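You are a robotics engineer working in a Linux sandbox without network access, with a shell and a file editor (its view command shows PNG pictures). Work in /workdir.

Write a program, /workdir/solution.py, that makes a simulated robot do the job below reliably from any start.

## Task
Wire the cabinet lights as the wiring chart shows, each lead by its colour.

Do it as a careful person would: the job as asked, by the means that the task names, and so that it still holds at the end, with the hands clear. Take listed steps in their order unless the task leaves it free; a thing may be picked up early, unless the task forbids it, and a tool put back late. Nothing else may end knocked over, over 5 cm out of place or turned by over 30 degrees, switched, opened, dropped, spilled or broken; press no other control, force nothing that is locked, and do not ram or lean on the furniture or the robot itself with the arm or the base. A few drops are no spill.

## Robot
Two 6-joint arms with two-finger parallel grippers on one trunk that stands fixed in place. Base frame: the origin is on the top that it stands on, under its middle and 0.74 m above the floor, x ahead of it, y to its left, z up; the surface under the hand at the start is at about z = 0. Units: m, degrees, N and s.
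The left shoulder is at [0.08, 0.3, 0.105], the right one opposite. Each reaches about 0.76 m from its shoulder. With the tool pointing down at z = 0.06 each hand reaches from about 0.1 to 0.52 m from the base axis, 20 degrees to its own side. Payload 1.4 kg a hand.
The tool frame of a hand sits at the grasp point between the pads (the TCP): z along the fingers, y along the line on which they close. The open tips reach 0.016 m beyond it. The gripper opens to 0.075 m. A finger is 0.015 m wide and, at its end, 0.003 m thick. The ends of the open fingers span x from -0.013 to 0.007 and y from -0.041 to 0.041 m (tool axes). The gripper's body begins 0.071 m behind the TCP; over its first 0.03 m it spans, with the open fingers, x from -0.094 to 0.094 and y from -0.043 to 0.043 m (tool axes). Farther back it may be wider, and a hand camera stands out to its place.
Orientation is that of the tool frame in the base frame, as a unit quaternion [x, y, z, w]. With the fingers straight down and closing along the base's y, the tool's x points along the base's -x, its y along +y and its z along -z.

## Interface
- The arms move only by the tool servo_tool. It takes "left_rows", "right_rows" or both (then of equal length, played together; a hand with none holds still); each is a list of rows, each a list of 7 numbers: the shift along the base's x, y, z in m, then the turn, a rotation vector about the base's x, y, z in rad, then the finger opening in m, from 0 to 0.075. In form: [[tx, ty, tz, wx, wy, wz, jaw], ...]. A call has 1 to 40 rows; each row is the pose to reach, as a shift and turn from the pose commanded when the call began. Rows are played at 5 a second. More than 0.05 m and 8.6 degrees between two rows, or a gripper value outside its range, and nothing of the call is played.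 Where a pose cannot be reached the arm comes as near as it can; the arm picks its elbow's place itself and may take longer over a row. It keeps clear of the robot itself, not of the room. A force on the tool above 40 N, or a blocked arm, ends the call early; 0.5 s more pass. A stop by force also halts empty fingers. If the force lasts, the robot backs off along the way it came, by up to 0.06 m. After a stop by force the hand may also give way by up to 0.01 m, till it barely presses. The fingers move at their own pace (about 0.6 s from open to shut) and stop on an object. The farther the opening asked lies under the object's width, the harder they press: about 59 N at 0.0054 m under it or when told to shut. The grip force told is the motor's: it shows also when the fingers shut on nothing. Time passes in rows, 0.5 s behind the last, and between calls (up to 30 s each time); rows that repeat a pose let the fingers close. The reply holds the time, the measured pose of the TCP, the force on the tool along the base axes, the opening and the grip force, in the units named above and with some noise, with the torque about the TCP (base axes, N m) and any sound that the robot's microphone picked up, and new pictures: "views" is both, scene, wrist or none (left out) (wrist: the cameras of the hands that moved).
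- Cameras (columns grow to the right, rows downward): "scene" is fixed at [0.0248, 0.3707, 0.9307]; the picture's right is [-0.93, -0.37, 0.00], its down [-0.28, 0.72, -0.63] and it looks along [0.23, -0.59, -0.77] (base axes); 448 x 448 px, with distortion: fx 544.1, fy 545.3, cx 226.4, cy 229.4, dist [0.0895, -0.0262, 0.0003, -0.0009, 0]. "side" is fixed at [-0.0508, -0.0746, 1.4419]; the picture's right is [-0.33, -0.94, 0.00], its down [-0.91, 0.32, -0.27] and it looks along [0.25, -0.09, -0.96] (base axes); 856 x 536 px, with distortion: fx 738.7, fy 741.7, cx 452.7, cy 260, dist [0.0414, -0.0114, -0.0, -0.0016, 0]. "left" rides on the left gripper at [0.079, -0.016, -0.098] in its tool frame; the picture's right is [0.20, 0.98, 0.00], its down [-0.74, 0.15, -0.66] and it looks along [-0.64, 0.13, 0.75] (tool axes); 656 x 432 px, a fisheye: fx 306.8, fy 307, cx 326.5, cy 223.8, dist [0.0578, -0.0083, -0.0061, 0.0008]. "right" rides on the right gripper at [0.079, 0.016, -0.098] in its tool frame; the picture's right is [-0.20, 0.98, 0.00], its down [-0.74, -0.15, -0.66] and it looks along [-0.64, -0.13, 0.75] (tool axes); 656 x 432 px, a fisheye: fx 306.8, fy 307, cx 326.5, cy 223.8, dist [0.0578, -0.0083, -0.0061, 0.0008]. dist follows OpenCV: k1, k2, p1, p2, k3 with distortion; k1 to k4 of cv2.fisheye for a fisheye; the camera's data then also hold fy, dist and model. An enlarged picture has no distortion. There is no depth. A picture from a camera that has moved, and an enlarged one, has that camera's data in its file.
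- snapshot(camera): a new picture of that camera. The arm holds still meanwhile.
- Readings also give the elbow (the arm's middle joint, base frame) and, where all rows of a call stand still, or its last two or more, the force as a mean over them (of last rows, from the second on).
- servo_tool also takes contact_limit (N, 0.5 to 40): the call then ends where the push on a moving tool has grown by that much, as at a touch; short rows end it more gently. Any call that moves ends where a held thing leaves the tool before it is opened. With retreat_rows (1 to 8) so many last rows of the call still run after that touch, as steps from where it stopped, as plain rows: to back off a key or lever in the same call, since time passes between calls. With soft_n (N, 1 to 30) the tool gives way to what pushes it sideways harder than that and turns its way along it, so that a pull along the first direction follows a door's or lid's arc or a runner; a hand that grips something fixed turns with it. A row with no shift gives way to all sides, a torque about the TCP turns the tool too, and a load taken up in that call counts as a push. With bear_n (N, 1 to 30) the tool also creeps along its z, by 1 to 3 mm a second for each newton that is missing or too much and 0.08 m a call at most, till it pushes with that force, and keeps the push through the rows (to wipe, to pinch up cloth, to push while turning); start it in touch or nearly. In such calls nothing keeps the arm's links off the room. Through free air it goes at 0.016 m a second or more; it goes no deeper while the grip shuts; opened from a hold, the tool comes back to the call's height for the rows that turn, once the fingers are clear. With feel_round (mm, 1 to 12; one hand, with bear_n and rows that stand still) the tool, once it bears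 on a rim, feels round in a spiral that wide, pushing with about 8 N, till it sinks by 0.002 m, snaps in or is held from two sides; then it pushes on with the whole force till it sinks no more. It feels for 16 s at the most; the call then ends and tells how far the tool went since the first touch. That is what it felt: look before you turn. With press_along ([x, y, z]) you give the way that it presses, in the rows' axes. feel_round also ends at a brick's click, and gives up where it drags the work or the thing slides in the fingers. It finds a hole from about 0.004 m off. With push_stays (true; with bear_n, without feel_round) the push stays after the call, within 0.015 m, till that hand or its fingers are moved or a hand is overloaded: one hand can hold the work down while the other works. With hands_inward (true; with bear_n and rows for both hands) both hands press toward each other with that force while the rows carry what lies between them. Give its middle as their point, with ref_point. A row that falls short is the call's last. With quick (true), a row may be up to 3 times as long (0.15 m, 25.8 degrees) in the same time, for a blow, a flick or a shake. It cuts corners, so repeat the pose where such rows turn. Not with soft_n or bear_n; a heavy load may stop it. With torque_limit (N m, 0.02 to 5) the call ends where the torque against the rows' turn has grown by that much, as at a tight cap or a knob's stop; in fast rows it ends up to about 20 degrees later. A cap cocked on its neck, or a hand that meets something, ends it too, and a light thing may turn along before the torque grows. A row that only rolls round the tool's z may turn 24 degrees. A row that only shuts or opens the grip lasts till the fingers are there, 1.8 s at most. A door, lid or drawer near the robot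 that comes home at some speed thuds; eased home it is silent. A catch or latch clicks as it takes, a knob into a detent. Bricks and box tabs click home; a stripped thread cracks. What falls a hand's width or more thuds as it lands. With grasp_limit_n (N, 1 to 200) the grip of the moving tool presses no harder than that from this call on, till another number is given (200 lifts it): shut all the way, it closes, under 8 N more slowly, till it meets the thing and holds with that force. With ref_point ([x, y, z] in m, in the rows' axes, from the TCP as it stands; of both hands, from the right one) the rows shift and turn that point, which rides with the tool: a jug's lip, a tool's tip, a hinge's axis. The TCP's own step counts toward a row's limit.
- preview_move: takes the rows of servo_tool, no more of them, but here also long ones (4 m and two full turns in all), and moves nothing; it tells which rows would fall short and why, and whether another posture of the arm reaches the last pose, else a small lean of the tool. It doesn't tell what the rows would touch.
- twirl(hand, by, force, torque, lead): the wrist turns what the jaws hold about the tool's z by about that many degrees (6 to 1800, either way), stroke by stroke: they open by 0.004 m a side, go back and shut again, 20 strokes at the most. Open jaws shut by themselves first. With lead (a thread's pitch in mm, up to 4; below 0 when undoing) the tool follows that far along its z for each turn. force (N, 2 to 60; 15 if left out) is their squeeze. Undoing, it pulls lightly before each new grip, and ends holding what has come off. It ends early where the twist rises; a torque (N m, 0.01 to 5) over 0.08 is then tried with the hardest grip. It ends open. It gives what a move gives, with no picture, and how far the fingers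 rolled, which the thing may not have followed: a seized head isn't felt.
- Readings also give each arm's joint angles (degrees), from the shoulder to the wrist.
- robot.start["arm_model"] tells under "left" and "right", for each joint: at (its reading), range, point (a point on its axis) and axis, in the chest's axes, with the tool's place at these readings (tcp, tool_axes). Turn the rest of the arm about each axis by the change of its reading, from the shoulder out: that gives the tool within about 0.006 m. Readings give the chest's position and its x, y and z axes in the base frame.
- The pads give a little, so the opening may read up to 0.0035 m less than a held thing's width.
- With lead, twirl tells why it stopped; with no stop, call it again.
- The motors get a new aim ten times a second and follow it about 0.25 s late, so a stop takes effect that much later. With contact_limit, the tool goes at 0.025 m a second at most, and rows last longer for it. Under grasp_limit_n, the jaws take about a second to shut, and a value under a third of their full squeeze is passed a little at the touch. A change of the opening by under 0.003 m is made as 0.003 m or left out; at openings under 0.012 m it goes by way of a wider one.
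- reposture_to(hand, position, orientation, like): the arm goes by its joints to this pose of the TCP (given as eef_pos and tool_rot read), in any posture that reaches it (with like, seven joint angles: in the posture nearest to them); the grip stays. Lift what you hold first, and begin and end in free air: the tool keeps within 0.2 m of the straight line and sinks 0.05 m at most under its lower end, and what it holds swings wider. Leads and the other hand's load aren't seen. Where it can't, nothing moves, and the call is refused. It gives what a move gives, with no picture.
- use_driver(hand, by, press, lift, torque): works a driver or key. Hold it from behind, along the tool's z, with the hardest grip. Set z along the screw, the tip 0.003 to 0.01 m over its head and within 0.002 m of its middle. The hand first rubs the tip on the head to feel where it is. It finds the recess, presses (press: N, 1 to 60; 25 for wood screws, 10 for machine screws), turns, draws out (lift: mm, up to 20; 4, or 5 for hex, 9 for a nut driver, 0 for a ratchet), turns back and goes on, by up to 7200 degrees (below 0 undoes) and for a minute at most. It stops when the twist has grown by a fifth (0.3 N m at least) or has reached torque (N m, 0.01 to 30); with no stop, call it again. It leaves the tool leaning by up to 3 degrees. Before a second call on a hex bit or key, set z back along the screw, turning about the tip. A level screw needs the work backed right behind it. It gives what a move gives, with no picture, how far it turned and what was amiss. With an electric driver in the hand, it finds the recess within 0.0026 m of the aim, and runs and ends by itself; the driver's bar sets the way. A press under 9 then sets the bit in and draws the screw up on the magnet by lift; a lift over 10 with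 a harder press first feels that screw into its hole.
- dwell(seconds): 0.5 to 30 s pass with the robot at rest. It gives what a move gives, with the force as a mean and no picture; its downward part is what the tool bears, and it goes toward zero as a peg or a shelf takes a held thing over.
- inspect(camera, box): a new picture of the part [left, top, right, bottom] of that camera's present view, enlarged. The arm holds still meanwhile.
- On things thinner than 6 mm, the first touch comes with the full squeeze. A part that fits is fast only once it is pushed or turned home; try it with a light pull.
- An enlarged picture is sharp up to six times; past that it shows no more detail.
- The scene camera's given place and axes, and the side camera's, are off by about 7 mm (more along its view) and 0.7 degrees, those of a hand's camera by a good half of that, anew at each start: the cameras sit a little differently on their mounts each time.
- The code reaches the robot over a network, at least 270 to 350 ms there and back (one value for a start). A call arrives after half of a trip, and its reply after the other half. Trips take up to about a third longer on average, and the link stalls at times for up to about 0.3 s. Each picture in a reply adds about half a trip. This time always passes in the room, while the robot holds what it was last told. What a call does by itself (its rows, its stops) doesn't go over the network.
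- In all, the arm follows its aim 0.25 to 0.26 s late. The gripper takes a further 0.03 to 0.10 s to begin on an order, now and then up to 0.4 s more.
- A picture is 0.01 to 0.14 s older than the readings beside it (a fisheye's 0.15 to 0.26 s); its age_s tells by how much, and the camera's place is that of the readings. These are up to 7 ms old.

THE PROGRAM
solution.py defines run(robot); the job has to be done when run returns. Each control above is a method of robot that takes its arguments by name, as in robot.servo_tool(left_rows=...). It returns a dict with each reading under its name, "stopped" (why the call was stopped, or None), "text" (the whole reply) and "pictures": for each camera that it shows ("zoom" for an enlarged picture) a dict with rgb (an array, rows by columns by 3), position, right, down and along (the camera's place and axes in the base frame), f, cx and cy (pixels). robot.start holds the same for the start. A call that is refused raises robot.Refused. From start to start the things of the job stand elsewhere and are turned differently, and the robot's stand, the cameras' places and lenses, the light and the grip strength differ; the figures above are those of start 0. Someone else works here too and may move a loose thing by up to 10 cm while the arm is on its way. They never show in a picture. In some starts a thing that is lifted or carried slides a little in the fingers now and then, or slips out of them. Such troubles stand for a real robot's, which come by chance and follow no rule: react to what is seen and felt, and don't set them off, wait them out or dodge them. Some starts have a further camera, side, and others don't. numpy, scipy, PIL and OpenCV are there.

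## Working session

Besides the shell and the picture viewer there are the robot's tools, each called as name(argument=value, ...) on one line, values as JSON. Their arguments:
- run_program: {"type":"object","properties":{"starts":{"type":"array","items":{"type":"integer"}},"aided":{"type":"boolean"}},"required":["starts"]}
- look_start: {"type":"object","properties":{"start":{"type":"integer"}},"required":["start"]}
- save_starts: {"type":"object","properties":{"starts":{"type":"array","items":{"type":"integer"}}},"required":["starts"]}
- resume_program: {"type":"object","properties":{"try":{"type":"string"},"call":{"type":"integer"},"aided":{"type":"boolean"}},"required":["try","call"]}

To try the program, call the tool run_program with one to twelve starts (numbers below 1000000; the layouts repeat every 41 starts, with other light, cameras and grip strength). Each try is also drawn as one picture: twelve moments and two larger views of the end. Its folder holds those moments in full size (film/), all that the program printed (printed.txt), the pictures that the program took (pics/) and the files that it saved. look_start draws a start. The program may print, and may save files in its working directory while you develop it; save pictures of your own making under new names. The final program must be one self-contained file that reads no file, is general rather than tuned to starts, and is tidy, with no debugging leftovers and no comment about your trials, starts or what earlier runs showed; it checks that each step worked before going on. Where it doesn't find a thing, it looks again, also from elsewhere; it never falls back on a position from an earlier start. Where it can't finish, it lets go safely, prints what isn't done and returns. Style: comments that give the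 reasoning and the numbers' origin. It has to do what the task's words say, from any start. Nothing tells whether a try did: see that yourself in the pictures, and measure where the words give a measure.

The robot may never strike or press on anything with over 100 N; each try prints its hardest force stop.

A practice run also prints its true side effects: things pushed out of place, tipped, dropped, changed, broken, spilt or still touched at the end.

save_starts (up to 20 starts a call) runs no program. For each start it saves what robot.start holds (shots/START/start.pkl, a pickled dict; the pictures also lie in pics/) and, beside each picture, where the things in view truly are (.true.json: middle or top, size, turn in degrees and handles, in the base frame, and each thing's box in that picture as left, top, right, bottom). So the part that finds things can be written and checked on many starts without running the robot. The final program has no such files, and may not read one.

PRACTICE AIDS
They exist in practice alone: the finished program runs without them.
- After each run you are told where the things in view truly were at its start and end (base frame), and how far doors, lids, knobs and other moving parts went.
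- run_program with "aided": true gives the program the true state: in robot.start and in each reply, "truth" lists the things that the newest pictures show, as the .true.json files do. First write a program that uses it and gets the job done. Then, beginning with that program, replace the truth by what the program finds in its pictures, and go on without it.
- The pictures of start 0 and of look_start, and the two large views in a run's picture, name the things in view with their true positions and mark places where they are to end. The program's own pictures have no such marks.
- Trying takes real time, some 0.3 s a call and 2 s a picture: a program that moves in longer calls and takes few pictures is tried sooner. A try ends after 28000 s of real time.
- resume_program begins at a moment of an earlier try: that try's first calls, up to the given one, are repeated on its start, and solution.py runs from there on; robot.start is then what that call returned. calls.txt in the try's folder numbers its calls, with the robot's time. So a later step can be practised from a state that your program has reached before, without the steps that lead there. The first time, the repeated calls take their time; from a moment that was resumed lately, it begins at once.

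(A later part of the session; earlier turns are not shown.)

```bash
cd /workdir && sed -n 1,300p parts/p9*.py
```

```text
# ---------------------------------------------------------------------------
# Handling a plug
# ---------------------------------------------------------------------------

class Hands:
    """The steps with one plug: taking it, carrying it, plugging it in, letting go."""

    def __init__(self, bench):
        self.bench = bench
        self.doubts = 0  # plugs laid down again, one after another, because they did not look right in the hand
        self.robot = bench.robot  #D

    def pick(self, arm, sighting, grip, jaw):
        """Takes a plug off the table by its body; gives the grip as it turned out."""
        colour, plug = sighting.colour, sighting.pose
        arm.jaw = jaw
        arm.move(at_height(plug, CARRY_HEIGHT) @ grip, plug.shifted(0.03 * Z) @ grip)
        picture = arm.take()
        arm.locate(picture)
        near, agreement = fit_plug(colour, [picture], plug, [4 * MM, 3 * MM, 0.2 * MM, 1e-4, 1 * DEG, 6 * DEG])
        print("  hover", picture.n, round(agreement, 2), mm((plug.inverse() @ near).t), dg(plug.step_to(near)[5]))  #D
        note(self.bench, "hover", arm, [picture], colour, near, plug)  #D
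        shares = TableView(picture).shares(near, range(-23, -2, 2), range(-3, 4))
        if agreement < PLUG_THERE or max(shares.values()) > shares[colour] + 0.4:
            print("  shares", shares)  #D
            raise Setback(f"the {colour} plug no longer lies there")
        plug = lying(near(PLUG_MIDDLE), heading_of(near))

        arm.move(plug.shifted(5 * MM * Z) @ grip, pace=0.012)
        pictures = [arm.take(), arm.take(grip.inverse()(PLUG_MIDDLE), 170)]
        arm.locate(*pictures)
        before = plug  #D
        plug, agreement = fit_plug(colour, pictures[::-1], plug, [2 * MM, 2 * MM, 0.15 * MM, 1e-4, 1 * DEG, 3 * DEG])
        print("  low", pictures[0].n, round(agreement, 2), mm((before.inverse() @ plug).t), dg(before.step_to(plug)[3:]))  #D
        note(self.bench, "low", arm, pictures, colour, plug)  #D
        if agreement < PLUG_THERE:
            raise Setback(f"the {colour} plug is not between the fingers")
        self.grasp(arm, plug @ grip, PLUG_RADIUS)
        arm.set_jaw(0.0)
        print("  squeezed", arm.opening)  #D
        return centred(plug.inverse() @ arm.pose())

    def grasp(self, arm, pose, radius):
        """Lowers the hand the last few millimetres and shuts it lightly on a round thing, or on a plug."""
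        self.bench.forget_views()
        left = arm.glide(pose, FINGER_TIP, -Z, (2, 0, 0), (1.3, 1.3, 0.8))
        if np.linalg.norm(left[:2]) > 4.5 * MM or left[2] < -2.2 * MM:  # standing on a cable leaves 3 mm
            raise Setback(f"something is in the {arm.hand} hand's way")
        arm.set_jaw(0.0, LIGHT_SQUEEZE)
        print("  shut", arm.opening)  #D
        if not max(2 * radius - 3.5 * MM, 0.3 * MM) < arm.opening < 2 * PLUG_RADIUS + 1.2 * MM:  # the pads give up to 3.5 mm
            raise Setback("the fingers did not shut on what they should")

    def lift(self, arm, frame, covered):
        """The poses that raise what was just taken at a frame; from under something it is first drawn out backward."""
        pose = arm.pose()
        if covered:
            drawn = pose.shifted(-0.04 * frame.R[:, 0] + 5 * MM * Z)
            if arm.reaches(drawn, drawn.shifted(0.06 * Z)) and self.has_room(drawn, 0.012):
                return [drawn, drawn.shifted((CARRY_HEIGHT - 11 * MM) * Z)]
        return [pose.shifted((CARRY_HEIGHT - PLUG_RADIUS) * Z)]

    def has_room(self, tool, jaw):
        """Whether the hand can come down to this pose without meeting the rail or a plug in it."""
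        points = tool(hand_points(jaw))
        return not (on_rail(points, 1.5 * MM) or any(under_plug(points, socket) for socket in self.bench.filled))

    def pinch(self, arm, colour, hold, grip, jaw):
        """Takes a lead, by its plug or its cable, where the frame hold lies on it."""
        arm.jaw = jaw
        arm.move(hold.shifted(CARRY_HEIGHT * Z) @ grip, hold.shifted(0.035 * Z) @ grip)
        picture = arm.take()
        arm.locate(picture)
        view, offsets = TableView(picture), np.arange(-9, 10)
        lead = view.read(view.maps[colour], hold(zone(range(-6, 7, 3), offsets))).reshape(5, -1).mean(0)
        note(self.bench, "pinch", arm, [picture], colour, hold)  #D
        print("  pinch", picture.n, round(lead.max(), 2), view.read(view.seen, hold.t[None]))  #D
        if lead.max() < 0.3 and view.read(view.seen, hold.t[None])[0] > 0.5:
            raise Setback(f"the {colour} lead no longer lies there")
        hold = hold.shifted(hold.R[:, 1] * MM * (lead @ offsets) / (lead.sum() + 1))
        arm.move(hold.shifted(4 * MM * Z) @ grip, pace=0.012)
        self.grasp(arm, hold @ grip, CABLE_RADIUS)

    def let_go(self, arm):
        """Opens the fingers and lifts the hand clear."""
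        if arm.jaw < JAWS[1]:
            arm.set_jaw(JAWS[1] + 3 * MM)
        pose = arm.pose()
        if pose.t[2] < 0.08:
            arm.move(Pose([pose.t[0] - 0.008, pose.t[1], 0.09], pose.R), pace=0.02)

    def put_down(self, arm):
        """Lays what the hand may hold on the mat before the rail, so that it does not fall, and lets go."""
        pose = arm.pose()
        if arm.jaw == 0 and arm.opening > 1 * MM and pose(FINGER_TIP)[2] > 0.012:
            clear = pose.shifted(X * min(-0.065 - pose.t[0], 0))
            low = clear.shifted(Z * (7 * MM - clear(FINGER_TIP)[2]))
            arm.move(clear, low, pace=0.015)
        self.let_go(arm)

    def look_in_hand(self, arm, colour, grip, socket):
        """The grip as it is now: a plug can slide and tip between the pads, but not shift or turn across them."""
        picture = arm.take(grip.inverse()(PLUG_MIDDLE), 130)
        tool = arm.pose()
        picture.pose = tool @ self.bench.calibration.mount(arm.hand)
        blank_out_hand(picture, tool, arm.opening + 1 * MM, 0.003)
        plug, agreement = fit_plug(colour, [picture], tool @ grip.inverse(),
                                   [2.5 * MM, 0.4 * MM, 0.5 * MM, 1e-4, 4 * DEG, 0.7 * DEG])
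        found, change = plug.inverse() @ tool, grip @ tool.inverse() @ plug
        print("  held", picture.n, round(agreement, 2), mm(change(PLUG_TIP) - PLUG_TIP), mm(change(PLUG_MIDDLE) - PLUG_MIDDLE), dg(rotvec(change.R)))  #D
        note(self.bench, "held", arm, [picture], colour, plug, tool @ grip.inverse())  #D
        # A plug as it was taken agrees by 0.7 or more; one that has tipped by 15 degrees, by 0.55.
        # If it has slid back by more than 2.5 mm, the fingers would meet the unit before it is home.
        if (agreement > 0.6 and np.linalg.norm(rotvec(change.R)) < 8 * DEG and change(PLUG_MIDDLE)[0] - PLUG_MIDDLE[0] > -3 * MM
                and arm.reaches(seated(socket, -0.01) @ found, spare=0)):
            self.doubts = 0
            return found
        if self.doubts < 2:
            self.doubts += 1
            raise Setback(f"the {colour} plug has moved in the fingers")
        self.doubts = 0  # the third time the picture is the likelier culprit, and a try does no harm
        return grip

    def plug_in(self, arm, sighting, grip, jaw, socket, covered):
        grip = self.pick(arm, sighting, grip, jaw)
        ready = over_mat(socket, grip)
        arm.move(*self.lift(arm, sighting.pose, covered), at_height(ready, CARRY_HEIGHT) @ grip, pace=0.025)
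        for offset in np.array([0 * Z, -Z, Z, Y, -Y]) * 1.2 * MM:  # in case the pictures mislead alike each time
            arm.move(ready @ grip, pace=0.015)
            grip = self.look_in_hand(arm, sighting.colour, grip, socket)
            if self.insert(arm, grip, socket, offset):
                return self.let_go(arm)
        raise Setback(f"the {sighting.colour} plug does not go into {socket}")

    def insert(self, arm, grip, socket, offset):
        """Pushes a held plug into a socket. True if it snapped home; otherwise it is drawn out again."""
        tip = grip.inverse()(PLUG_TIP)
        line = seated(socket, BARREL_LENGTH).shifted(offset) @ grip  # the hand with the tip at the unit's face
        arm.move(line.shifted(-8 * MM * X), pace=0.015)
        pictures = [arm.take(), arm.take(tip, 220)]
        if not arm.locate(*pictures):
            raise Setback("the rail is not to be seen")
        note(self.bench, "near", arm, pictures, self.bench.wiring[socket], arm.pose() @ grip.inverse())  #D
        # The socket's mouth takes a tip that is up to 1.5 mm off.
        left = arm.glide(line.shifted(-1.5 * MM * X), tip, X, (3, 1.5, 0.7, 0.3, 0, 0, 0), (1.5, 0.55, 0.55))
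        if np.linalg.norm(left) > 3.5 * MM:
            return False
        arm.nudge((left[0] + 3.5 * MM) * X, tip)  # into the mouth before any force, which would shift it sideways
        print("  mouth", self.robot.n, mm(arm.pose()(tip) - socket_place(socket)))  #D
        push = Push(arm, line(tip), tip)
        push.socket, push.bench = socket, self.bench  #D
        try:
            if push.enters():
                push.home()
        except Setback as setback:
            print(f"A push at {socket} broke off: {setback}.")
        return push.ease_off(None if push.snapped() else -8 * MM)

    def press_again(self, arm, grip, socket, gap):
        """Takes a plug that stands out of its socket by gap, and pushes it home."""
        plug = seated(socket, gap)
        arm.jaw = JAWS[0]
        arm.move(at_height(plug, CARRY_HEIGHT) @ grip, plug.shifted(5 * MM * Z) @ grip, pace=0.02)
        if not arm.locate(arm.take()):
            raise Setback("the rail is not to be seen")
        self.grasp(arm, plug @ grip, PLUG_RADIUS)
        arm.set_jaw(0.0)
        push = Push(arm, socket_place(socket), arm.pose().inverse()(plug(PLUG_TIP)))
        push.socket, push.bench = socket, self.bench  #D
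        push(8)
        push.home()
        push.ease_off(None)
        self.let_go(arm)


class Push:
    """Pushing a held plug along a socket's axis; mouth is where its tip meets the unit's face."""

    def __init__(self, arm, mouth, tip):
        self.arm, self.mouth, self.tip = arm, mouth, tip
        self.line = arm.pose().shifted(mouth - arm.pose()(tip))
        self.snaps = arm.sounds["snap"]

    def __call__(self, force, rise=0.0):
        """Pushes with this force (N), aiming the tip that far (mm) above the axis."""
        depth = max(self.arm.pose()(self.tip)[0], 0) + 1 * MM
        self.arm.guide(self.line.shifted(depth * X + rise * MM * Z), push=force * X, point=self.tip)
        print("  push", self.arm.robot.n, force, rise, mm(self.arm.pose()(self.tip) - socket_place(self.socket)), dg(self.line.step_to(self.arm.pose())[3:]), held_truth(self.bench, self.socket))  #D

    def snapped(self):
        return self.arm.sounds["snap"] > self.snaps

    def enters(self):
        """Whether a light push takes the tip in: it then goes 6 mm deep, and otherwise slides off on the face."""
        self(5)
        self(11)
        true = self.arm.pose_under_load()(self.tip) - self.mouth
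        print("  load", self.arm.robot.n, mm(true), mm(true + self.mouth - self.arm.pose()(self.tip)))  #D
        return self.snapped() or true[0] > 3.5 * MM and np.linalg.norm(true[1:]) < 3.5 * MM

    def home(self):
        """It snaps at 15 to 24 N, but only if it is straight. One that has tipped is rocked back, then the other way."""
        for force in (16, 20, 23):
            if not self.snapped():
                self(force)
        back = np.sign(self.mouth[2] - self.arm.pose()(self.tip)[2])
        for force, rise in ((20, 3), (23, 6), (20, -3), (23, -6)):
            if not self.snapped():
                self(force, rise * back)

    def ease_off(self, depth):
        """Takes the force off with the tip at this depth, or where it is. True if the plug snapped home."""
        if depth is None:  # a plug that is home reads 10 to 12 mm deep, and 4 more while the links are bent
            depth = min(self.arm.pose()(self.tip)[0] - 4 * MM, 12 * MM)
        self.arm.guide(self.line.shifted(depth * X), rows=4)
        print("  relax", self.arm.robot.n, self.snapped(), mm(self.arm.pose()(self.tip) - socket_place(self.socket)), held_truth(self.bench, self.socket))  #D
        return self.snapped()


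# ---------------------------------------------------------------------------
# The job
# ---------------------------------------------------------------------------

class Job:
    """Chooses the next step from what the bench shows, until every plug is in."""

    STEPS = 60  # the job takes about twelve

    def __init__(self, robot):
        self.bench = Bench(robot)
        self.hands = Hands(self.bench)
        self.robot = robot  #D
        self.colour = None  # the lead in hand
        self.proud = []  # the sockets whose plugs stood out at the last look
        self.setbacks, self.made_way, self.drawn, self.pressed = Counter(), Counter(), Counter(), Counter()

    # -- Which plug next ----------------------------------------------------

    def side_of(self, point, colour):
        """Where a point is from the loop that this lead makes when it is wired."""
        left, right = (socket_place(socket)[1] for socket in self.bench.sockets_of(colour))
        return ("behind" if point[0] < -0.175 else "left" if point[1] > left + 0.03 else
                "right" if point[1] < right - 0.03 else "under")

    def partner(self, sighting):
        """Where the other end of a lead is, loose or in its socket; as a list, since it may be unknown."""
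        bench, colour = self.bench, sighting.colour
        return ([one.pose(PLUG_MIDDLE) for one in bench.loose(colour) if not overlap(one.pose, sighting.pose)]
                + [socket_place(socket) for socket in bench.filled.intersection(bench.sockets_of(colour))])[:1]

    def beyond(self, point, socket, colour):
        """Whether the wired loop of this lead would lie on a point, or between it and a socket."""
        return self.side_of(point, colour) not in ("behind", self.side_of(socket_place(socket), colour))

    def pairs(self, colour, plugs):
        """A lead's loose plugs with their sockets: the left plug goes to the left socket."""
        sockets = self.bench.open_sockets(colour)
        if len(plugs) == 1 and len(sockets) == 2:
            middle = np.mean([socket_place(socket)[1] for socket in sockets])
            return [(plugs[0], sockets[int(plugs[0].pose.t[1] > middle)])]
        return list(zip(sorted(plugs, key=lambda plug: -plug.pose(PLUG_MIDDLE)[1]), sockets))

    def turns(self, colour, plugs):
        """Those pairs that may go next, best first.

        The plug that leads the way goes first: any other way carries one end across the other
        and twists the lead into a loop.
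        """
        pairs = self.pairs(colour, plugs)
        if len(pairs) < 2:
            return pairs
        (left, left_socket), (right, right_socket) = pairs
        gaps = socket_place(left_socket)[1] - right.pose.t[1], left.pose.t[1] - socket_place(right_socket)[1]
        order = np.argsort(gaps)[::-1]
        return [pairs[k] for k in order if k == order[0] or gaps[k] > 0.045]

    def in_the_way(self, colour):
        """The plugs of other leads that this one would trap, each with its socket; those that lead the way first.

        A plug is trapped under the loop, or beyond it while its cable runs through underneath.
        """
        found = []
        for other in COLOURS:
            plugs = self.bench.loose(other) if other != colour else []
            first = self.turns(other, plugs)[:1]
            for plug, socket in first + [pair for pair in self.pairs(other, plugs) if pair not in first]:
                sides = [self.side_of(point, colour) for point in [plug.pose(PLUG_MIDDLE)] + self.partner(plug)]
                if (plug.score > SURE - 0.1 and self.beyond(plug.pose(PLUG_MIDDLE), socket, colour)
                        and (sides[0] == "under" or sides[-1] not in (sides[0], "behind"))):
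                    found.append((plug, socket))
        return found

    def lies_under(self, colour):
        """Whether another loose lead lies across this one, and would be dragged along with it."""
        return any(self.bench.open_sockets(other) for plug in self.bench.loose(colour)
                   for _, other in plug.view.crossings(colour, plug.view.trace(colour, plug.pose), wary=False))

    def next_lead(self):
```

```bash
cd /workdir && sed -n 301,540p parts/p9*.py; cat dev/dbg.py dev/full.py dev/ev.sh
```

```text
        """A lead that is begun is finished; else one on top, with the least in its way. Setbacks pass the turn on."""
        def cost(colour):
            return (5 * len(self.bench.open_sockets(colour)) + len(self.in_the_way(colour)) + 2.2 * self.lies_under(colour)
                    + 1.2 * self.setbacks[colour] - 2.5 * (self.made_way[colour] > 0))

        print("  costs", [(colour, len(self.in_the_way(colour)), self.lies_under(colour)) for colour in COLOURS if self.bench.open_sockets(colour)])  #D
        return min((colour for colour in COLOURS if self.bench.open_sockets(colour)), key=cost)

    def advance(self, colour):
        """One step with a lead: a plug into its socket, or something moved so that this can be done."""
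        bench = self.bench
        plugs = bench.find(colour)
        print("plugs", self.robot.n, colour, [(round(p.score, 2), *mm(p.pose.t[:2]).round().tolist(), round(heading_of(p.pose) / DEG)) for p in plugs])  #D
        if not plugs:
            raise Setback(f"no loose {colour} plug is to be seen")
        if self.made_way[colour] < 4:
            for blocker, _ in self.in_the_way(colour):
                bench.look_at(blocker.pose(PLUG_NECK))
            for blocker, socket in self.in_the_way(colour):
                if blocker.view in bench.views:
                    self.made_way[colour] += 1
                    if self.draw_out(blocker, socket) or self.move_aside(blocker, socket, colour):
                        return
        turns = self.turns(colour, bench.loose(colour, fresh=True))
        for plug, socket in turns:
            if self.draw_out(plug, socket) or bench.tries(plug) < 2 and self.plug_in(plug, socket):
                return
        if not any(self.move_aside(plug, socket) for plug, socket in turns):
            raise Setback(f"no hand reaches a {colour} plug")

    # -- Into the socket ----------------------------------------------------

    def ways_in(self, plug, socket):
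        """The arms and grips that reach from where a plug lies into the socket, best first."""
        for lean in LEANS:
            grip = plugging_grip(lean)
            for arm in self.bench.nearest_arms(socket_place(socket)):
                if (arm.reaches(seated(socket, -0.01) @ grip, over_mat(socket, grip) @ grip)
                        and arm.reaches(plug @ grip, at_height(plug, CARRY_HEIGHT) @ grip)):
                    yield arm, grip

    def tip_covered(self, plug):
        return (any(under_plug(plug(PLUG_SHAPE), socket) for socket in self.bench.filled)
                or self.bench.clutter(plug @ Pose(8 * MM * X, np.eye(3)), PLUG_RADIUS, JAWS[1]) > CLEAN)

    def plug_in(self, sighting, socket):
        """Plugs it in from where it lies and looks whether it sits. False if it cannot be taken for that."""
        bench, plug = self.bench, sighting.pose
        middle = plug @ Pose(PLUG_MIDDLE, np.eye(3))
        if bench.clutter(middle, PLUG_RADIUS, JAWS[0]) > CLEAN:
            bench.look_at(plug(PLUG_NECK))
        jaws = [jaw for jaw in JAWS if bench.clutter(middle, PLUG_RADIUS, jaw) < CLEAN]
        print("  clutter", [round(float(bench.clutter(middle, PLUG_RADIUS, jaw)), 2) for jaw in JAWS])  #D
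        for arm, grip in self.ways_in(plug, socket) if jaws else ():
            jaw = next((jaw for jaw in jaws if self.hands.has_room(plug @ grip, jaw)), None)
            if not jaw:
                continue
            bench.use(arm)
            if not arm.stays_clear(at_height(plug, CARRY_HEIGHT) @ grip, plug @ grip):
                continue
            print("plug in", self.robot.n, sighting.colour, mm(plug.t[:2]), socket, arm.hand, dg(np.arcsin(grip.R[0, 2])), jaw, self.tip_covered(plug))  #D
            with bench.attempt(sighting, None):
                self.hands.plug_in(arm, sighting, grip, jaw, socket, self.tip_covered(plug))
            bench.filled.add(socket)
            self.drawn[sighting.colour] = 0
            if bench.check(socket)[socket] is None:
                raise Setback(f"the {sighting.colour} plug has not stayed in {socket}")
            return True
        return False

    def take_stock(self):
        """Looks at every socket, and pushes home a plug that stands out. True if they all sit."""
        bench, gaps = self.bench, {}
        for colour in dict.fromkeys(bench.wiring.values()):
            gaps.update(bench.check(*bench.sockets_of(colour)))
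        # A latched plug measures within 1.5 mm, or 3 mm if its cable pulls; one that is not latched, 2 to 5 mm.
        limit = 1.5 * MM if bench.latched() < len(bench.filled) else 4 * MM
        self.proud = sorted((socket for socket in bench.filled if gaps[socket] > limit), key=gaps.get, reverse=True)
        for socket in self.proud:
            for arm, grip in self.ways_in(seated(socket, gaps[socket]), socket) if self.pressed[socket] < 2 else ():
                self.pressed[socket] += 1
                bench.use(arm)
                print("press again", self.robot.n, socket, mm(gaps[socket]))  #D
                self.hands.press_again(arm, grip, socket, gaps[socket])
                return self.take_stock()
        bench.sounds["pop"] += bench.latched() - len(bench.filled)  # what is seen settles the count
        return len(bench.filled) == len(SOCKETS)

    # -- Out of the way -----------------------------------------------------

    def holds(self, sighting, frames, first):
        """Ways to take a lead at the frames of its trace from the first on, cleanest and nearest first."""
        bench, found = self.bench, []
        for k in range(first, len(frames) - 1, 2):
            radius = PLUG_RADIUS if k < ON_PLUG else CABLE_RADIUS
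            company = bench.company(sighting.colour, frames[k])
            if all(bench.open_sockets(other) for other in company):  # a wired lead must not be caught with it
                found += [(max(bench.clutter(frames[k], radius, jaw), CLEAN / 2) + 0.1 * len(company)
                           + 0.0025 * (k - first) + 0.01 * (jaw != JAWS[0]), k, jaw) for jaw in JAWS]
        found.sort()
        skip = 2 * max(bench.tries(sighting) - 1, 0) % max(len(found), 1)  # what has failed is not tried alike again
        for _, k, jaw in found[skip:] + found[:skip]:
            for lean, turn, arm in product(np.array([10, 0, 22, -12, 33]) * DEG, (0, np.pi), bench.nearest_arms(frames[k].t)):
                grip = pinching_grip(lean, turn)
                if self.can_stand(arm, frames[k], grip, jaw):
                    yield arm, k, grip, jaw

    def can_stand(self, arm, frame, grip, jaw):
        return self.hands.has_room(frame @ grip, jaw) and arm.reaches(frame @ grip, frame.shifted(CARRY_HEIGHT * Z) @ grip)

    def takes_arm(self, arm, grip, *frames):
        """Clears the way for an arm; whether it can then go down at these frames."""
        self.bench.use(arm)
        return arm.stays_clear(*[frame.shifted(height * Z) @ grip for frame in frames for height in (CARRY_HEIGHT, 0)])

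    def draw_out(self, sighting, socket):
        """Pulls a plug out by its cable from under another lead. False if none lies on it, or it cannot be done.

        Lifted as it lies, it would take a loose lead along, or hook a wired one and pull its plugs out.
        """
        bench, colour, view = self.bench, sighting.colour, sighting.view
        frames = view.trace(colour, sighting.pose)
        crossed = [k for k, other in view.crossings(colour, frames[:40])
                   if (k <= NEAR_PLUG if bench.open_sockets(other) else
                       k < ON_PLUG or self.beyond(sighting.pose(PLUG_MIDDLE), socket, other))]
        if not crossed or self.drawn[colour] >= 3:
            return False
        last = max(crossed)
        length = 5 * MM * last + 0.03  # till the tip is 2 cm past that lead
        print("  crossed", colour, view.crossings(colour, frames), len(frames))  #D
        for arm, k, grip, jaw in self.holds(sighting, frames, max(last + 3, 9)):
            hold = frames[k]
            for bend in np.array([0, 25, -25, 50, -50]) * DEG:
                end = hold @ Pose(rot(Z * bend) @ X * -length, rot(Z * bend))
                if (bench.tether(colour, end.t) < LEAD_LENGTH - 5 * MM * k - 0.02 and self.can_stand(arm, end, grip, JAWS[0])
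                        and self.takes_arm(arm, grip, hold, end)):
                    print("draw", self.robot.n, colour, mm(sighting.pose.t[:2]), "crossed", last, "hold", k, jaw, arm.hand, "to", mm(end.t[:2]), dg(bend))  #D
                    self.drawn[colour] += 1
                    with bench.attempt(sighting, sighting.pose.shifted(end.t - hold.t)):
                        self.hands.pinch(arm, colour, hold, grip, jaw)
                        arm.move(*[frame.shifted(height * MM * Z) @ grip  # just over what else lies there
                                   for frame, height in ((hold, 13), (end, 13), (end, 3))], pace=0.012)
                        self.hands.let_go(arm)
                    return True
        return False

    def places(self, sighting, socket, keep_off):
        """Poses on the table to which a plug can be moved, best first: bare, near, and under no other lead."""
        bench, colour, plug = self.bench, sighting.colour, sighting.pose
        target, mate = socket_place(socket), next(other for other in bench.sockets_of(colour) if other != socket)
        order, partner = np.sign(target[1] - socket_place(mate)[1]), self.partner(sighting)
        loops = [other for other in COLOURS if other == keep_off or not bench.open_sockets(other)]
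        room = zone(range(-44, 21, 4), range(-22, 23, 4))
        found = []
        for x in (-0.05, -0.08, -0.11, -0.14, -0.2):
            for y in np.arange(max(min(plug.t[1], target[1]) - 0.18, -0.5), min(max(plug.t[1], target[1]) + 0.18, 0.5), 0.02):
                sides = [[self.side_of(point, other) for point in [(x, y)] + partner] for other in loops]
                # Not under a loop, nor across it from the other end; and the two ends stay in their order.
                fault = (sum((both[0] == "under") + 0.2 * (set(both) == {"left", "right"}) for both in sides)
                         + 0.3 * any(order * (y - point[1]) < 0.04 for point in partner))
                for heading in np.array([0, -25, 25, -50, 50, -75, 75]) * DEG:
                    place = lying((x, y), heading)
                    if not (overlap(place, plug) and abs(wrap(heading - heading_of(plug))) < 20 * DEG
                            or any(under_plug(place(PLUG_SHAPE), other) for other in bench.filled)
                            or bench.tether(colour, place.t) > LEAD_LENGTH - 0.08):
                        found.append((fault + 2.5 * bench.crowding(colour, place(room)) + 0.06 * abs(heading)
                                      + 0.8 * np.linalg.norm(place.t - plug.t) + 0.6 * np.linalg.norm(place.t - target), place))
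        return [place for _, place in sorted(found, key=lambda pair: pair[0])]

    def move_aside(self, sighting, socket, keep_off=None):
        """Lays a plug where it can be taken for its socket, and off the place of the lead keep_off. False if it cannot."""
        bench, colour, plug = self.bench, sighting.colour, sighting.pose
        places = list(islice((place for place in self.places(sighting, socket, keep_off)[:200]
                              if any(self.ways_in(place, socket))), 25))
        frames, covered = sighting.view.trace(colour, plug), self.tip_covered(plug)
        wired = [k for k, other in sighting.view.crossings(colour, frames, wary=False) if not bench.open_sockets(other)]
        for arm, k, grip, jaw in self.holds(sighting, frames[:min([k for k in wired if k > 3] + [22])], 2):
            hold = frames[k]
            for place in places:
                end = place @ plug.inverse() @ hold
                if not self.can_stand(arm, end, grip, JAWS[0]):
                    continue
                if not self.takes_arm(arm, grip, hold, end):
                    break
                print("aside", self.robot.n, colour, keep_off, mm(plug.t[:2]), "hold", k, jaw, arm.hand, dg(heading_of(grip)), "to", places.index(place), mm(place.t[:2]), dg(heading_of(place)), covered)  #D
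                with bench.attempt(sighting, place):
                    self.hands.pinch(arm, colour, hold, grip, jaw)
                    arm.move(*self.hands.lift(arm, hold, covered or k > 4),
                             *[end.shifted(height * Z) @ grip for height in (CARRY_HEIGHT - PLUG_RADIUS, 3 * MM)], pace=0.025)
                    self.hands.let_go(arm)
                return True
        return False

    # -- The whole ----------------------------------------------------------

    def step(self):
        """Does the next thing. True once every plug is seen to sit."""
        bench, self.colour = self.bench, None
        if not bench.wiring:
            bench.prepare()
        if (len(bench.filled) == len(SOCKETS) or len(bench.filled) != bench.latched()) and self.take_stock():
            return True
        self.colour = self.next_lead()
        self.advance(self.colour)
        return False

    def recover(self):
        """Leaves the hands empty and above everything, as gently as it can be done."""
        self.bench.forget_views()
        for arm in self.bench.working:
            for step in (self.hands.put_down, self.hands.let_go, self.hands.let_go):
                with suppress(Setback):
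                    step(arm)
                    break

    def run(self):
        bench, done = self.bench, False
        for _ in range(self.STEPS):
            try:
                done = self.step()
            except Setback as setback:
                print("SETBACK", self.robot.n, end=" ")  #D
                print(f"Setback: {setback}.")
                self.setbacks[self.colour] += 1
                self.recover()
            if done or not bench.wiring and self.setbacks[None] > 1:
                break
        for arm in bench.working:
            with suppress(Setback):
                bench.park(arm)
        undone = [socket for socket in SOCKETS if socket not in bench.filled or socket in self.proud]
        print("All four leads are wired as the chart shows." if done and not undone else
              f"Not done: {', '.join(undone) or 'the last check'}.")

import pickle, time
class Logger:
    def __init__(s,robot):
        s._r=robot; s.start=robot.start; s.Refused=robot.Refused; s.log=[('start',{},dict(robot.start))]; s.truth=robot.start.get('truth'); s.n=0
    def __getattr__(s,name):
        def f(**k):
            t0=time.time(); o=getattr(s._r,name)(**k); s.n+=1; s.log.append((name,k,dict(o,real=time.time()-t0))); s.truth=o.get('truth',s.truth); return o
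        return f
    def save(s): pickle.dump(s.log,open('log.pkl','wb'))
def mm(v): return np.round(np.asarray(v)*1000,1)
def dg(v): return np.round(np.asarray(v)/DEG,1)
class Replay(Logger):
    """answers the first n calls from an earlier log, then goes live"""
    def __init__(s,robot,run,n):
        s.old=pickle.load(open(f'/workdir/runs/{run}/log.pkl','rb'))[:n+1]
        s._r=robot; s.start=s.old[0][2]; s.Refused=robot.Refused; s.log=[s.old[0]]; s.truth=s.start.get('truth'); s.n=0
    def __getattr__(s,name):
        def f(**k):
            s.n+=1
            if s.n<len(s.old):
                assert s.old[s.n][0]==name,(s.n,name,s.old[s.n][0]); o=s.old[s.n][2]
            else: o=getattr(s._r,name)(**k)
            s.log.append((name,k,dict(o))); s.truth=o.get('truth',s.truth); return o
        return f
def brief(o,h):
    return ' | '.join(l for l in o['text'].split('\n') if not l.startswith(('chest','left' if h=='right' else 'right',h+'_joint',h+'_elbow',h+' joints',h+'_tool_rot')))
def run(robot):
    import sys,traceback
    robot=Logger(robot); out=sys.stdout; sys.stdout=open('out.txt','w'); t0=time.time()
    try: run2(robot)
    except Exception: traceback.print_exc(file=sys.stdout); out.write(traceback.format_exc()[-600:])
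    finally:
        sys.stdout.flush(); sys.stdout=out; robot.save(); print('real',round(time.time()-t0),'cpu',round(time.process_time()))
NOTES=[]
def note(b,tag,arm,pictures,colour=None,*plugs):
    p=pictures[0]; t=arm.pose()
    NOTES.append(dict(tag=tag,n=p.n,k=len(pictures),hand=arm.hand,cam=(p.pose.t,p.pose.R),tool=(t.t,t.R),opening=arm.opening,state=b.calibration.state.copy(),truth=b.robot.truth,colour=colour,plugs=[(q.t,q.R) for q in plugs],done=set(b.filled)))
def held_truth(b,socket):
    out=''
    for t in b.robot.truth or []:
        if t['name']==b.wiring[socket]+' plug':
            c=b.calibration.rail().inverse()(t['centre'])-socket_place(socket)
            if np.linalg.norm(c)<0.04 and c[2]>-0.015: out+='T(%.0f %.0f %.1f; %.0f %.0f)'%(*mm(c),t['yaw'],t['tilt'])
    return out
def run2(robot):
    job=Job(robot); job.STEPS=26
    try: job.run()
    finally:
        pickle.dump(NOTES,open('notes.pkl','wb')); sys_out.write(f'done {len(job.bench.filled)} calls {robot.n} setbacks {sum(job.setbacks.values())}\n')
import sys; sys_out=sys.stdout
#!/bin/bash
# top-level events of a run
grep -E "^(plug in|aside|draw|press again|SETBACK|Trace|A push|Not done|All four)|pop|thud|UNSEEN|missed|hidden" runs/$1/out.txt | sed -E 's/ +/ /g; s/\.[0-9]*( |\])/\1/g; s/array//; s/the //g; s/; commanded.*//; s/stopped in row//; s/Setback: //' | cut -c1-${2:-110}
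```

```bash
cd /workdir && cat runs/022_start10/out.txt; echo ------; head -40 runs/022_start34/out.txt | cut -c1-200; ls runs/022_start10 runs/022_start10/pics
```

```text
SETBACK 0 Setback: the robot refused a step: 0.0751 is not a number from 0 to 0.075.
SETBACK 0 Setback: the robot refused a step: 0.0751 is not a number from 0 to 0.075.
Not done: SPOT IN, DRIVER A, DRIVER B, DIMMER IN, DIMMER OUT, LONG BAR IN, LONG BAR LINK, SHORT BAR IN.
------
  UNSEEN 0 left 0.32 3.5
  UNSEEN 5 left 0.27 6.6
  UNSEEN 10 right 0.32 3.3
  UNSEEN 13 right 0.39 4.3
  UNSEEN 16 right 0.41 6.6
  chart [ 0.01  0.06  0.02  0.2  -1.02 -1.09  0.09 -0.62] [ 0.   -0.01  0.    0.04 -0.01 -0.02 -0.06  0.46] [ 130   81   45   -1  -26  -71 -140 -209]
  chart [-0.    0.06  0.02  0.21 -1.05 -1.07  0.08 -0.64] [ 0.    0.    0.01  0.04 -0.02 -0.01 -0.06  0.47] [ 131   82   46    0  -25  -70 -139 -208]
  chart [-0.    0.05  0.01  0.21 -1.04 -1.1   0.09 -0.63] [-0.01 -0.01  0.    0.04 -0.03 -0.02 -0.07  0.47] [ 131   82   46    0  -25  -70 -139 -208]
  chart [ 0.02  0.07  0.01  0.21 -1.06 -1.03  0.06 -0.6 ] [-0.   -0.    0.    0.03 -0.02 -0.01 -0.06  0.41] [ 139   90   53    6  -19  -65 -134 -204]
  chart [ 0.01  0.23  0.01  0.06 -0.94 -1.03  0.04 -0.61] [ 0.    0.06 -0.    0.01 -0.02 -0.01 -0.06  0.42] [ 126   81   47    3  -20  -65 -134 -204]
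  chart [-0.01  0.08  0.01  0.07 -0.63 -0.82  0.1  -0.61] [-0.    0.01  0.    0.01 -0.01 -0.01 -0.06  0.51] [ 120   72   36   -9  -32  -76 -143 -209]
  chart [ 0.01  0.06 -0.    0.19 -0.94 -1.01  0.1  -0.66] [-0.01  0.01  0.    0.03 -0.02 -0.01 -0.06  0.51] [ 120   73   37   -7  -31  -75 -143 -210]
  chart [-0.01  0.09  0.01  0.16 -0.81 -0.76  0.08 -0.48] [ 0.   -0.01  0.01  0.02 -0.01 -0.02 -0.05  0.39] [ 121   74   39   -6  -29  -73 -140 -207]
  chart [0.01 0.02 0.5  0.07 0.06 0.25 0.18 0.07] [-0.01 -0.02 -0.14  0.01  0.02  0.01  0.01  0.01] [ 169  118   81   33    7  -41 -114 -187]
  chart [ 0.02 -0.34 -0.3  -0.27  0.02  0.07  0.02  0.06] [ 0.01  0.03 -0.05 -0.04  0.    0.    0.   -0.04] [ 137   86   47   -2  -28  -78 -155 -233]
  chart [ 0.01  0.02 -0.41  0.13  0.07  0.23  0.15  0.09] [-0.01  0.01  0.04  0.01  0.01  0.   -0.    0.  ] [ 182  129   89   39   13  -37 -113 -189]
  chart [ 0.01  0.1   0.02  0.17 -0.83 -0.78  0.07 -0.46] [ 0.   -0.01  0.01  0.03 -0.   -0.01 -0.05  0.37] [ 117   70   35  -10  -33  -77 -144 -211]
  chart [-0.    0.09  0.    0.14 -0.82 -0.85  0.08 -0.53] [ 0.    0.    0.01  0.02  0.   -0.   -0.05  0.44] [ 119   71   35  -10  -33  -77 -144 -210]
  chart [-0.    0.11 -0.    0.15 -0.67 -0.61  0.01 -0.39] [-0.   -0.01  0.01  0.03 -0.02 -0.01 -0.05  0.31] [ 116   68   33  -11  -35  -78 -144 -209]
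SETBACK 60 Setback: the chart is not to be read.
  UNSEEN 64 left 0.26 5.1
  UNSEEN 68 right 0.33 3.7
  UNSEEN 71 right 0.37 2.8
  UNSEEN 74 right 0.4 7.7
  chart [ 0.02  0.22 -0.    0.06 -0.85 -1.02  0.09 -0.63] [ 0.01  0.04 -0.    0.01 -0.02 -0.01 -0.07  0.47] [ 122   76   41   -3  -26  -71 -139 -208]
  chart [-0.    0.07  0.01  0.21 -0.99 -1.06  0.08 -0.62] [ 0.01 -0.    0.01  0.04 -0.02 -0.01 -0.06  0.45] [ 129   80   44   -2  -27  -72 -141 -210]
  chart [-0.    0.42  0.07  0.2  -0.99 -1.09  0.09 -0.69] [-0.   -0.14  0.01  0.03 -0.03 -0.02 -0.07  0.53] [ 137   86   48    0  -25  -70 -139 -207]
  chart [ 0.    0.07  0.01  0.2  -1.01 -1.01  0.06 -0.57] [ 0.    0.01 -0.    0.03 -0.02 -0.02 -0.06  0.39] [ 135   87   51    6  -19  -64 -134 -204]
  chart [ 0.01  0.23  0.    0.07 -0.76 -1.01  0.05 -0.61] [-0.    0.06 -0.    0.01 -0.01 -0.01 -0.06  0.42] [ 128   82   47    3  -21  -66 -135 -204]
  chart [-0.    0.07  0.01  0.08 -0.69 -0.87  0.1  -0.62] [-0.01  0.    0.    0.01 -0.01 -0.02 -0.06  0.51] [ 122   74   38   -7  -30  -74 -141 -207]
  chart [ 0.01  0.07  0.01  0.21 -1.01 -0.98  0.08 -0.68] [-0.    0.    0.    0.03 -0.02 -0.01 -0.06  0.54] [ 122   74   38   -6  -30  -74 -142 -209]
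  chart [-0.    0.1   0.01  0.17 -0.79 -0.7   0.05 -0.51] [-0.   -0.01  0.01  0.03 -0.01 -0.01 -0.04  0.43] [ 121   74   39   -5  -29  -72 -139 -205]
  chart [0.03 0.03 0.53 0.07 0.08 0.26 0.16 0.07] [-0.01 -0.02 -0.14  0.01  0.02  0.01  0.01  0.01] [ 169  118   81   33    7  -41 -114 -187]
  chart [ 0.02 -0.45 -0.29 -0.28  0.01  0.07  0.02  0.08] [ 0.01  0.06 -0.06 -0.04  0.01  0.01  0.   -0.05] [ 138   87   48   -2  -28  -78 -156 -234]
  chart [ 0.03  0.01 -0.34  0.1   0.04  0.23  0.16  0.09] [ 0.01 -0.01  0.03  0.01  0.01  0.01  0.    0.  ] [ 180  128   89   39   13  -37 -113 -190]
  chart [ 0.    0.07  0.    0.15 -0.73 -0.8   0.07 -0.49] [ 0.    0.    0.01  0.02 -0.   -0.01 -0.06  0.41] [ 115   68   33  -11  -35  -78 -145 -211]
  chart [ 0.    0.09  0.02  0.15 -0.84 -0.87  0.07 -0.56] [-0.   -0.    0.    0.02  0.   -0.01 -0.05  0.47] [ 120   72   36   -9  -32  -76 -143 -209]
  chart [ 0.01  0.09  0.01  0.16 -0.71 -0.55 -0.   -0.4 ] [-0.01 -0.01  0.01  0.02 -0.01 -0.01 -0.04  0.31] [ 115   68   34  -10  -34  -77 -143 -209]
SETBACK 118 Setback: the chart is not to be read.
Not done: SPOT IN, DRIVER A, DRIVER B, DIMMER IN, DIMMER OUT, LONG BAR IN, LONG BAR LINK, SHORT BAR IN.
runs/022_start10:
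film
film.png
log.pkl
notes.pkl
out.txt
pics
printed.txt
solution.py

runs/022_start10/pics:
000_left.json
000_left.png
000_right.json
000_right.png
000_scene.json
000_scene.png
000_side.json
000_side.png
```

```bash
cd /workdir && for s in 9 18; do echo == $s; bash dev/ev.sh 022_start$s 130; done
```

```text
== 9
plug in 20 grey [-59 165] SPOT IN right 30 0 False
 missed 30 [ -1 -0 -37] [ 0 -0 -0] 6.651315659326356
 missed 31 [ -0 -0 -37] [ 0 0 -0] 6.466065264130884
SETBACK 31 right arm did not get there.
 missed 32 [ -0 0 -56 ] [-0 -0 0] 6.521502894272147
 missed 33 [ -0 0 -56 ] [-0 -0 0] 5.616048432839588
aside 44 red white [-111 -55 ] hold 2 0 right -0 to 0 [ -97 -100] -0 False
plug in 56 white [-140 -205] DIMMER OUT right 22 0 False
plug in 92 white [-134 -244] LONG BAR IN right 22 0 False
plug in 125 red [-124 -154] SHORT BAR IN right 36 0 False
 missed 135 [-6 -0 -3] [0 1 0] 5.284884104689525
plug in 173 red [-107 -102] LONG BAR LINK right 22 0 False
 UNSEEN 229 left 0 1.2
aside 237 grey black [-84 95] hold 2 0 left -0 to 0 [-37 275] -0 False
plug in 250 black [-29 130] DIMMER IN left 22 0 False
plug in 280 black [-26 230] DRIVER B right 22 0 False
plug in 319 grey [-43 281] DRIVER A right 22 0 False
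 UNSEEN 355 left 0 5.1
aside 370 grey None [-73 341] hold 4 0 right -0 to 0 [-38 326] 25 False
 missed 373 [-3 5 -9] [1 0 0] 4.3977266854592045
 missed 374 [-3 5 -9] [1 0 0] 4.177319714841085
SETBACK 374 right arm did not get there.
 missed 375 [ 0 -6 4] [-0 0 -0] 1.7549928774784245
 UNSEEN 380 left 0 6.5
 UNSEEN 388 left 0 3.1
 UNSEEN 414 left 0 0.0
SETBACK 638 no hand reaches a grey plug.
 UNSEEN 664 left 0 0.0
 UNSEEN 668 right 0 0.0
SETBACK 668 no hand reaches a grey plug.
 UNSEEN 690 left 0 0.0
 UNSEEN 694 right 0 0.0
SETBACK 707 no hand reaches a grey plug.
 UNSEEN 711 right 0 0.0
SETBACK 714 no hand reaches a grey plug.
 UNSEEN 720 right 0 0.0
SETBACK 875 no hand reaches a grey plug.
 UNSEEN 895 left 0 4.0
 UNSEEN 903 left 0 5.2
aside 920 grey None [-69 344 ] hold 12 0 left 180 to 0 [-38 329] 25 False
 UNSEEN 922 left 0 0.0
 missed 928 [59 1 1] [-1 -0 25] 2.5573423705088847
aside 1065 grey None [-41 339] hold 14 0 right -0 to 0 [-97 339] -0 False
 missed 1073 [-56 -26 1] [ -2 -1 -21] 8.5
SETBACK 1074 right arm did not get there.
 missed 1076 [1 9 8] [ 2 -0 -0] 2.6476404589747453
 missed 1077 [0 6 3] [ 1 -0 -0] 1.568438714135812
plug in 1083 grey [-43 337] SPOT IN right 30 0 False
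 UNSEEN 1088 right 0 16.8
 missed 1094 [-39 -9 8] [-0 2 -8] 3.6728735344413916
 missed 1095 [ 8 -4 -3] [-1 -2 -0] 6.658077800686923
SETBACK 1095 right arm did not get there.
 missed 1096 [ 1 1 -53] [ 0 -0 0] 5.401851534427801
 missed 1097 [ 1 1 -53] [ 0 -0 0] 5.465345368775884
 missed 1100 [ 193 -436 67] [ -5 20 -45] 4.201190307520001
 missed 1101 [ 194 -436 68 ] [ -5 20 -45] 4.671188285650665
SETBACK 1101 right arm did not get there.
 missed 1104 [ 194 -436 68] [ -5 20 -45] 3.8587562763149474
 missed 1105 [ 194 -436 68] [ -5 20 -45] 3.1016124838541645
SETBACK 1105 right arm did not get there.
 missed 1108 [ 194 -436 68] [ -5 20 -45] 3.760319135392633
 missed 1109 [ 194 -436 68] [ -5 20 -45] 2.803569153775237
SETBACK 1109 right arm did not get there.
 missed 1111 [ 194 -436 68] [ -5 20 -45] 3.059411708155671
 missed 1112 [ 194 -436 68 ] [ -5 20 -45] 2.80713376952364
SETBACK 1112 right arm did not get there.
 missed 1115 [ 194 -435 68 ] [ -5 20 -45] 2.694438717061496
 missed 1116 [ 194 -435 68 ] [ -5 20 -45] 2.72213151776324
SETBACK 1116 right arm did not get there.
 missed 1119 [ 194 -435 68 ] [ -5 20 -45] 2.4124676163629637
 missed 1120 [ 194 -435 67] [ -5 20 -45] 2.5495097567963922
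SETBACK 1120 right arm did not get there.
 missed 1121 [ 194 -435 67] [ -5 20 -45] 1.8708286933869707
 missed 1122 [ 194 -435 67] [ -5 20 -45] 2.0542638584174138
SETBACK 1122 right arm did not get there.
 missed 1123 [ 194 -435 67] [ -5 20 -45] 1.0488088481701516
 missed 1124 [ 194 -435 67] [ -5 20 -45] 1.772004514666935
Not done: SPOT IN.
== 18
plug in 25 grey [-99 120] SPOT IN left 22 0 False
draw 61 grey [-111 58] crossed 9 hold 14 0 left to [-150 201] 0.0
draw 74 grey [-136 131] crossed 9 hold 12 0 left to [-169 264] 0.0
draw 86 black [-140 253 ] crossed 6 hold 11 0 left to [-239 189] 0.0
draw 98 grey [-193 166] crossed 11 hold 14 0 left to [-209 323] 0.0
SETBACK 103 fingers did not shut on what they should.
plug in 109 grey [-195 167] DRIVER A left 22 0 False
plug in 143 white [-138 -267] DIMMER OUT right 22 0 False
plug in 182 white [-167 -236] LONG BAR IN right 22 0 False
aside 217 red None [-123 95] hold 6 0 left -0 to 0 [-67 80] -0 False
aside 230 red None [-71 59] hold 12 0 left -0 to 0 [-37 100] -0 False
aside 243 red None [-40 96] hold 2 0 left -0 to 0 [-97 80] -0 False
aside 259 red None [-101 73] hold 2 0 left -0 to 0 [-37 80] -0 False
aside 271 red None [-38 72] hold 10 0 left -0 to 0 [-37 120] -0 False
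aside 284 red None [-41 116] hold 2 0 left -0 to 0 [-37 80] -0 False
aside 296 red None [-41 75] hold 2 0 left -0 to 0 [-37 120] -0 False
aside 308 red None [-38 117] hold 2 0 left -0 to 0 [-37 80] -0 False
aside 321 red None [-40 76] hold 2 0 left -0 to 0 [-37 120] -0 False
aside 334 red None [-38 116] hold 2 0 left -0 to 0 [-37 80] -0 False
aside 347 red None [-46 79] hold 2 0 left -0 to 0 [-97 80] -0 False
aside 363 red None [-96 72] hold 2 0 left -0 to 0 [-37 80] -0 False
aside 376 red None [-41 72] hold 2 0 left -0 to 0 [-37 120] -0 False
aside 395 red black [-39 116] hold 2 0 left -0 to 0 [-187 80] -0 False
aside 411 red None [-187 67] hold 2 0 left -0 to 0 [-187 40] -0 False
aside 426 red black [-30 178] hold 2 0 left -0 to 0 [-187 160] -0 False
 missed 433 [ 9 -2 -5] [ 0 -2 0] 24.93030284613486
SETBACK 434 left arm did not get there.
plug in 440 black [-188 266] DIMMER IN left 22 0 False
plug in 476 black [-206 346] DRIVER B left 22 0 False
 UNSEEN 481 left 0 0.0
Not done: LONG BAR LINK, SHORT BAR IN.
```

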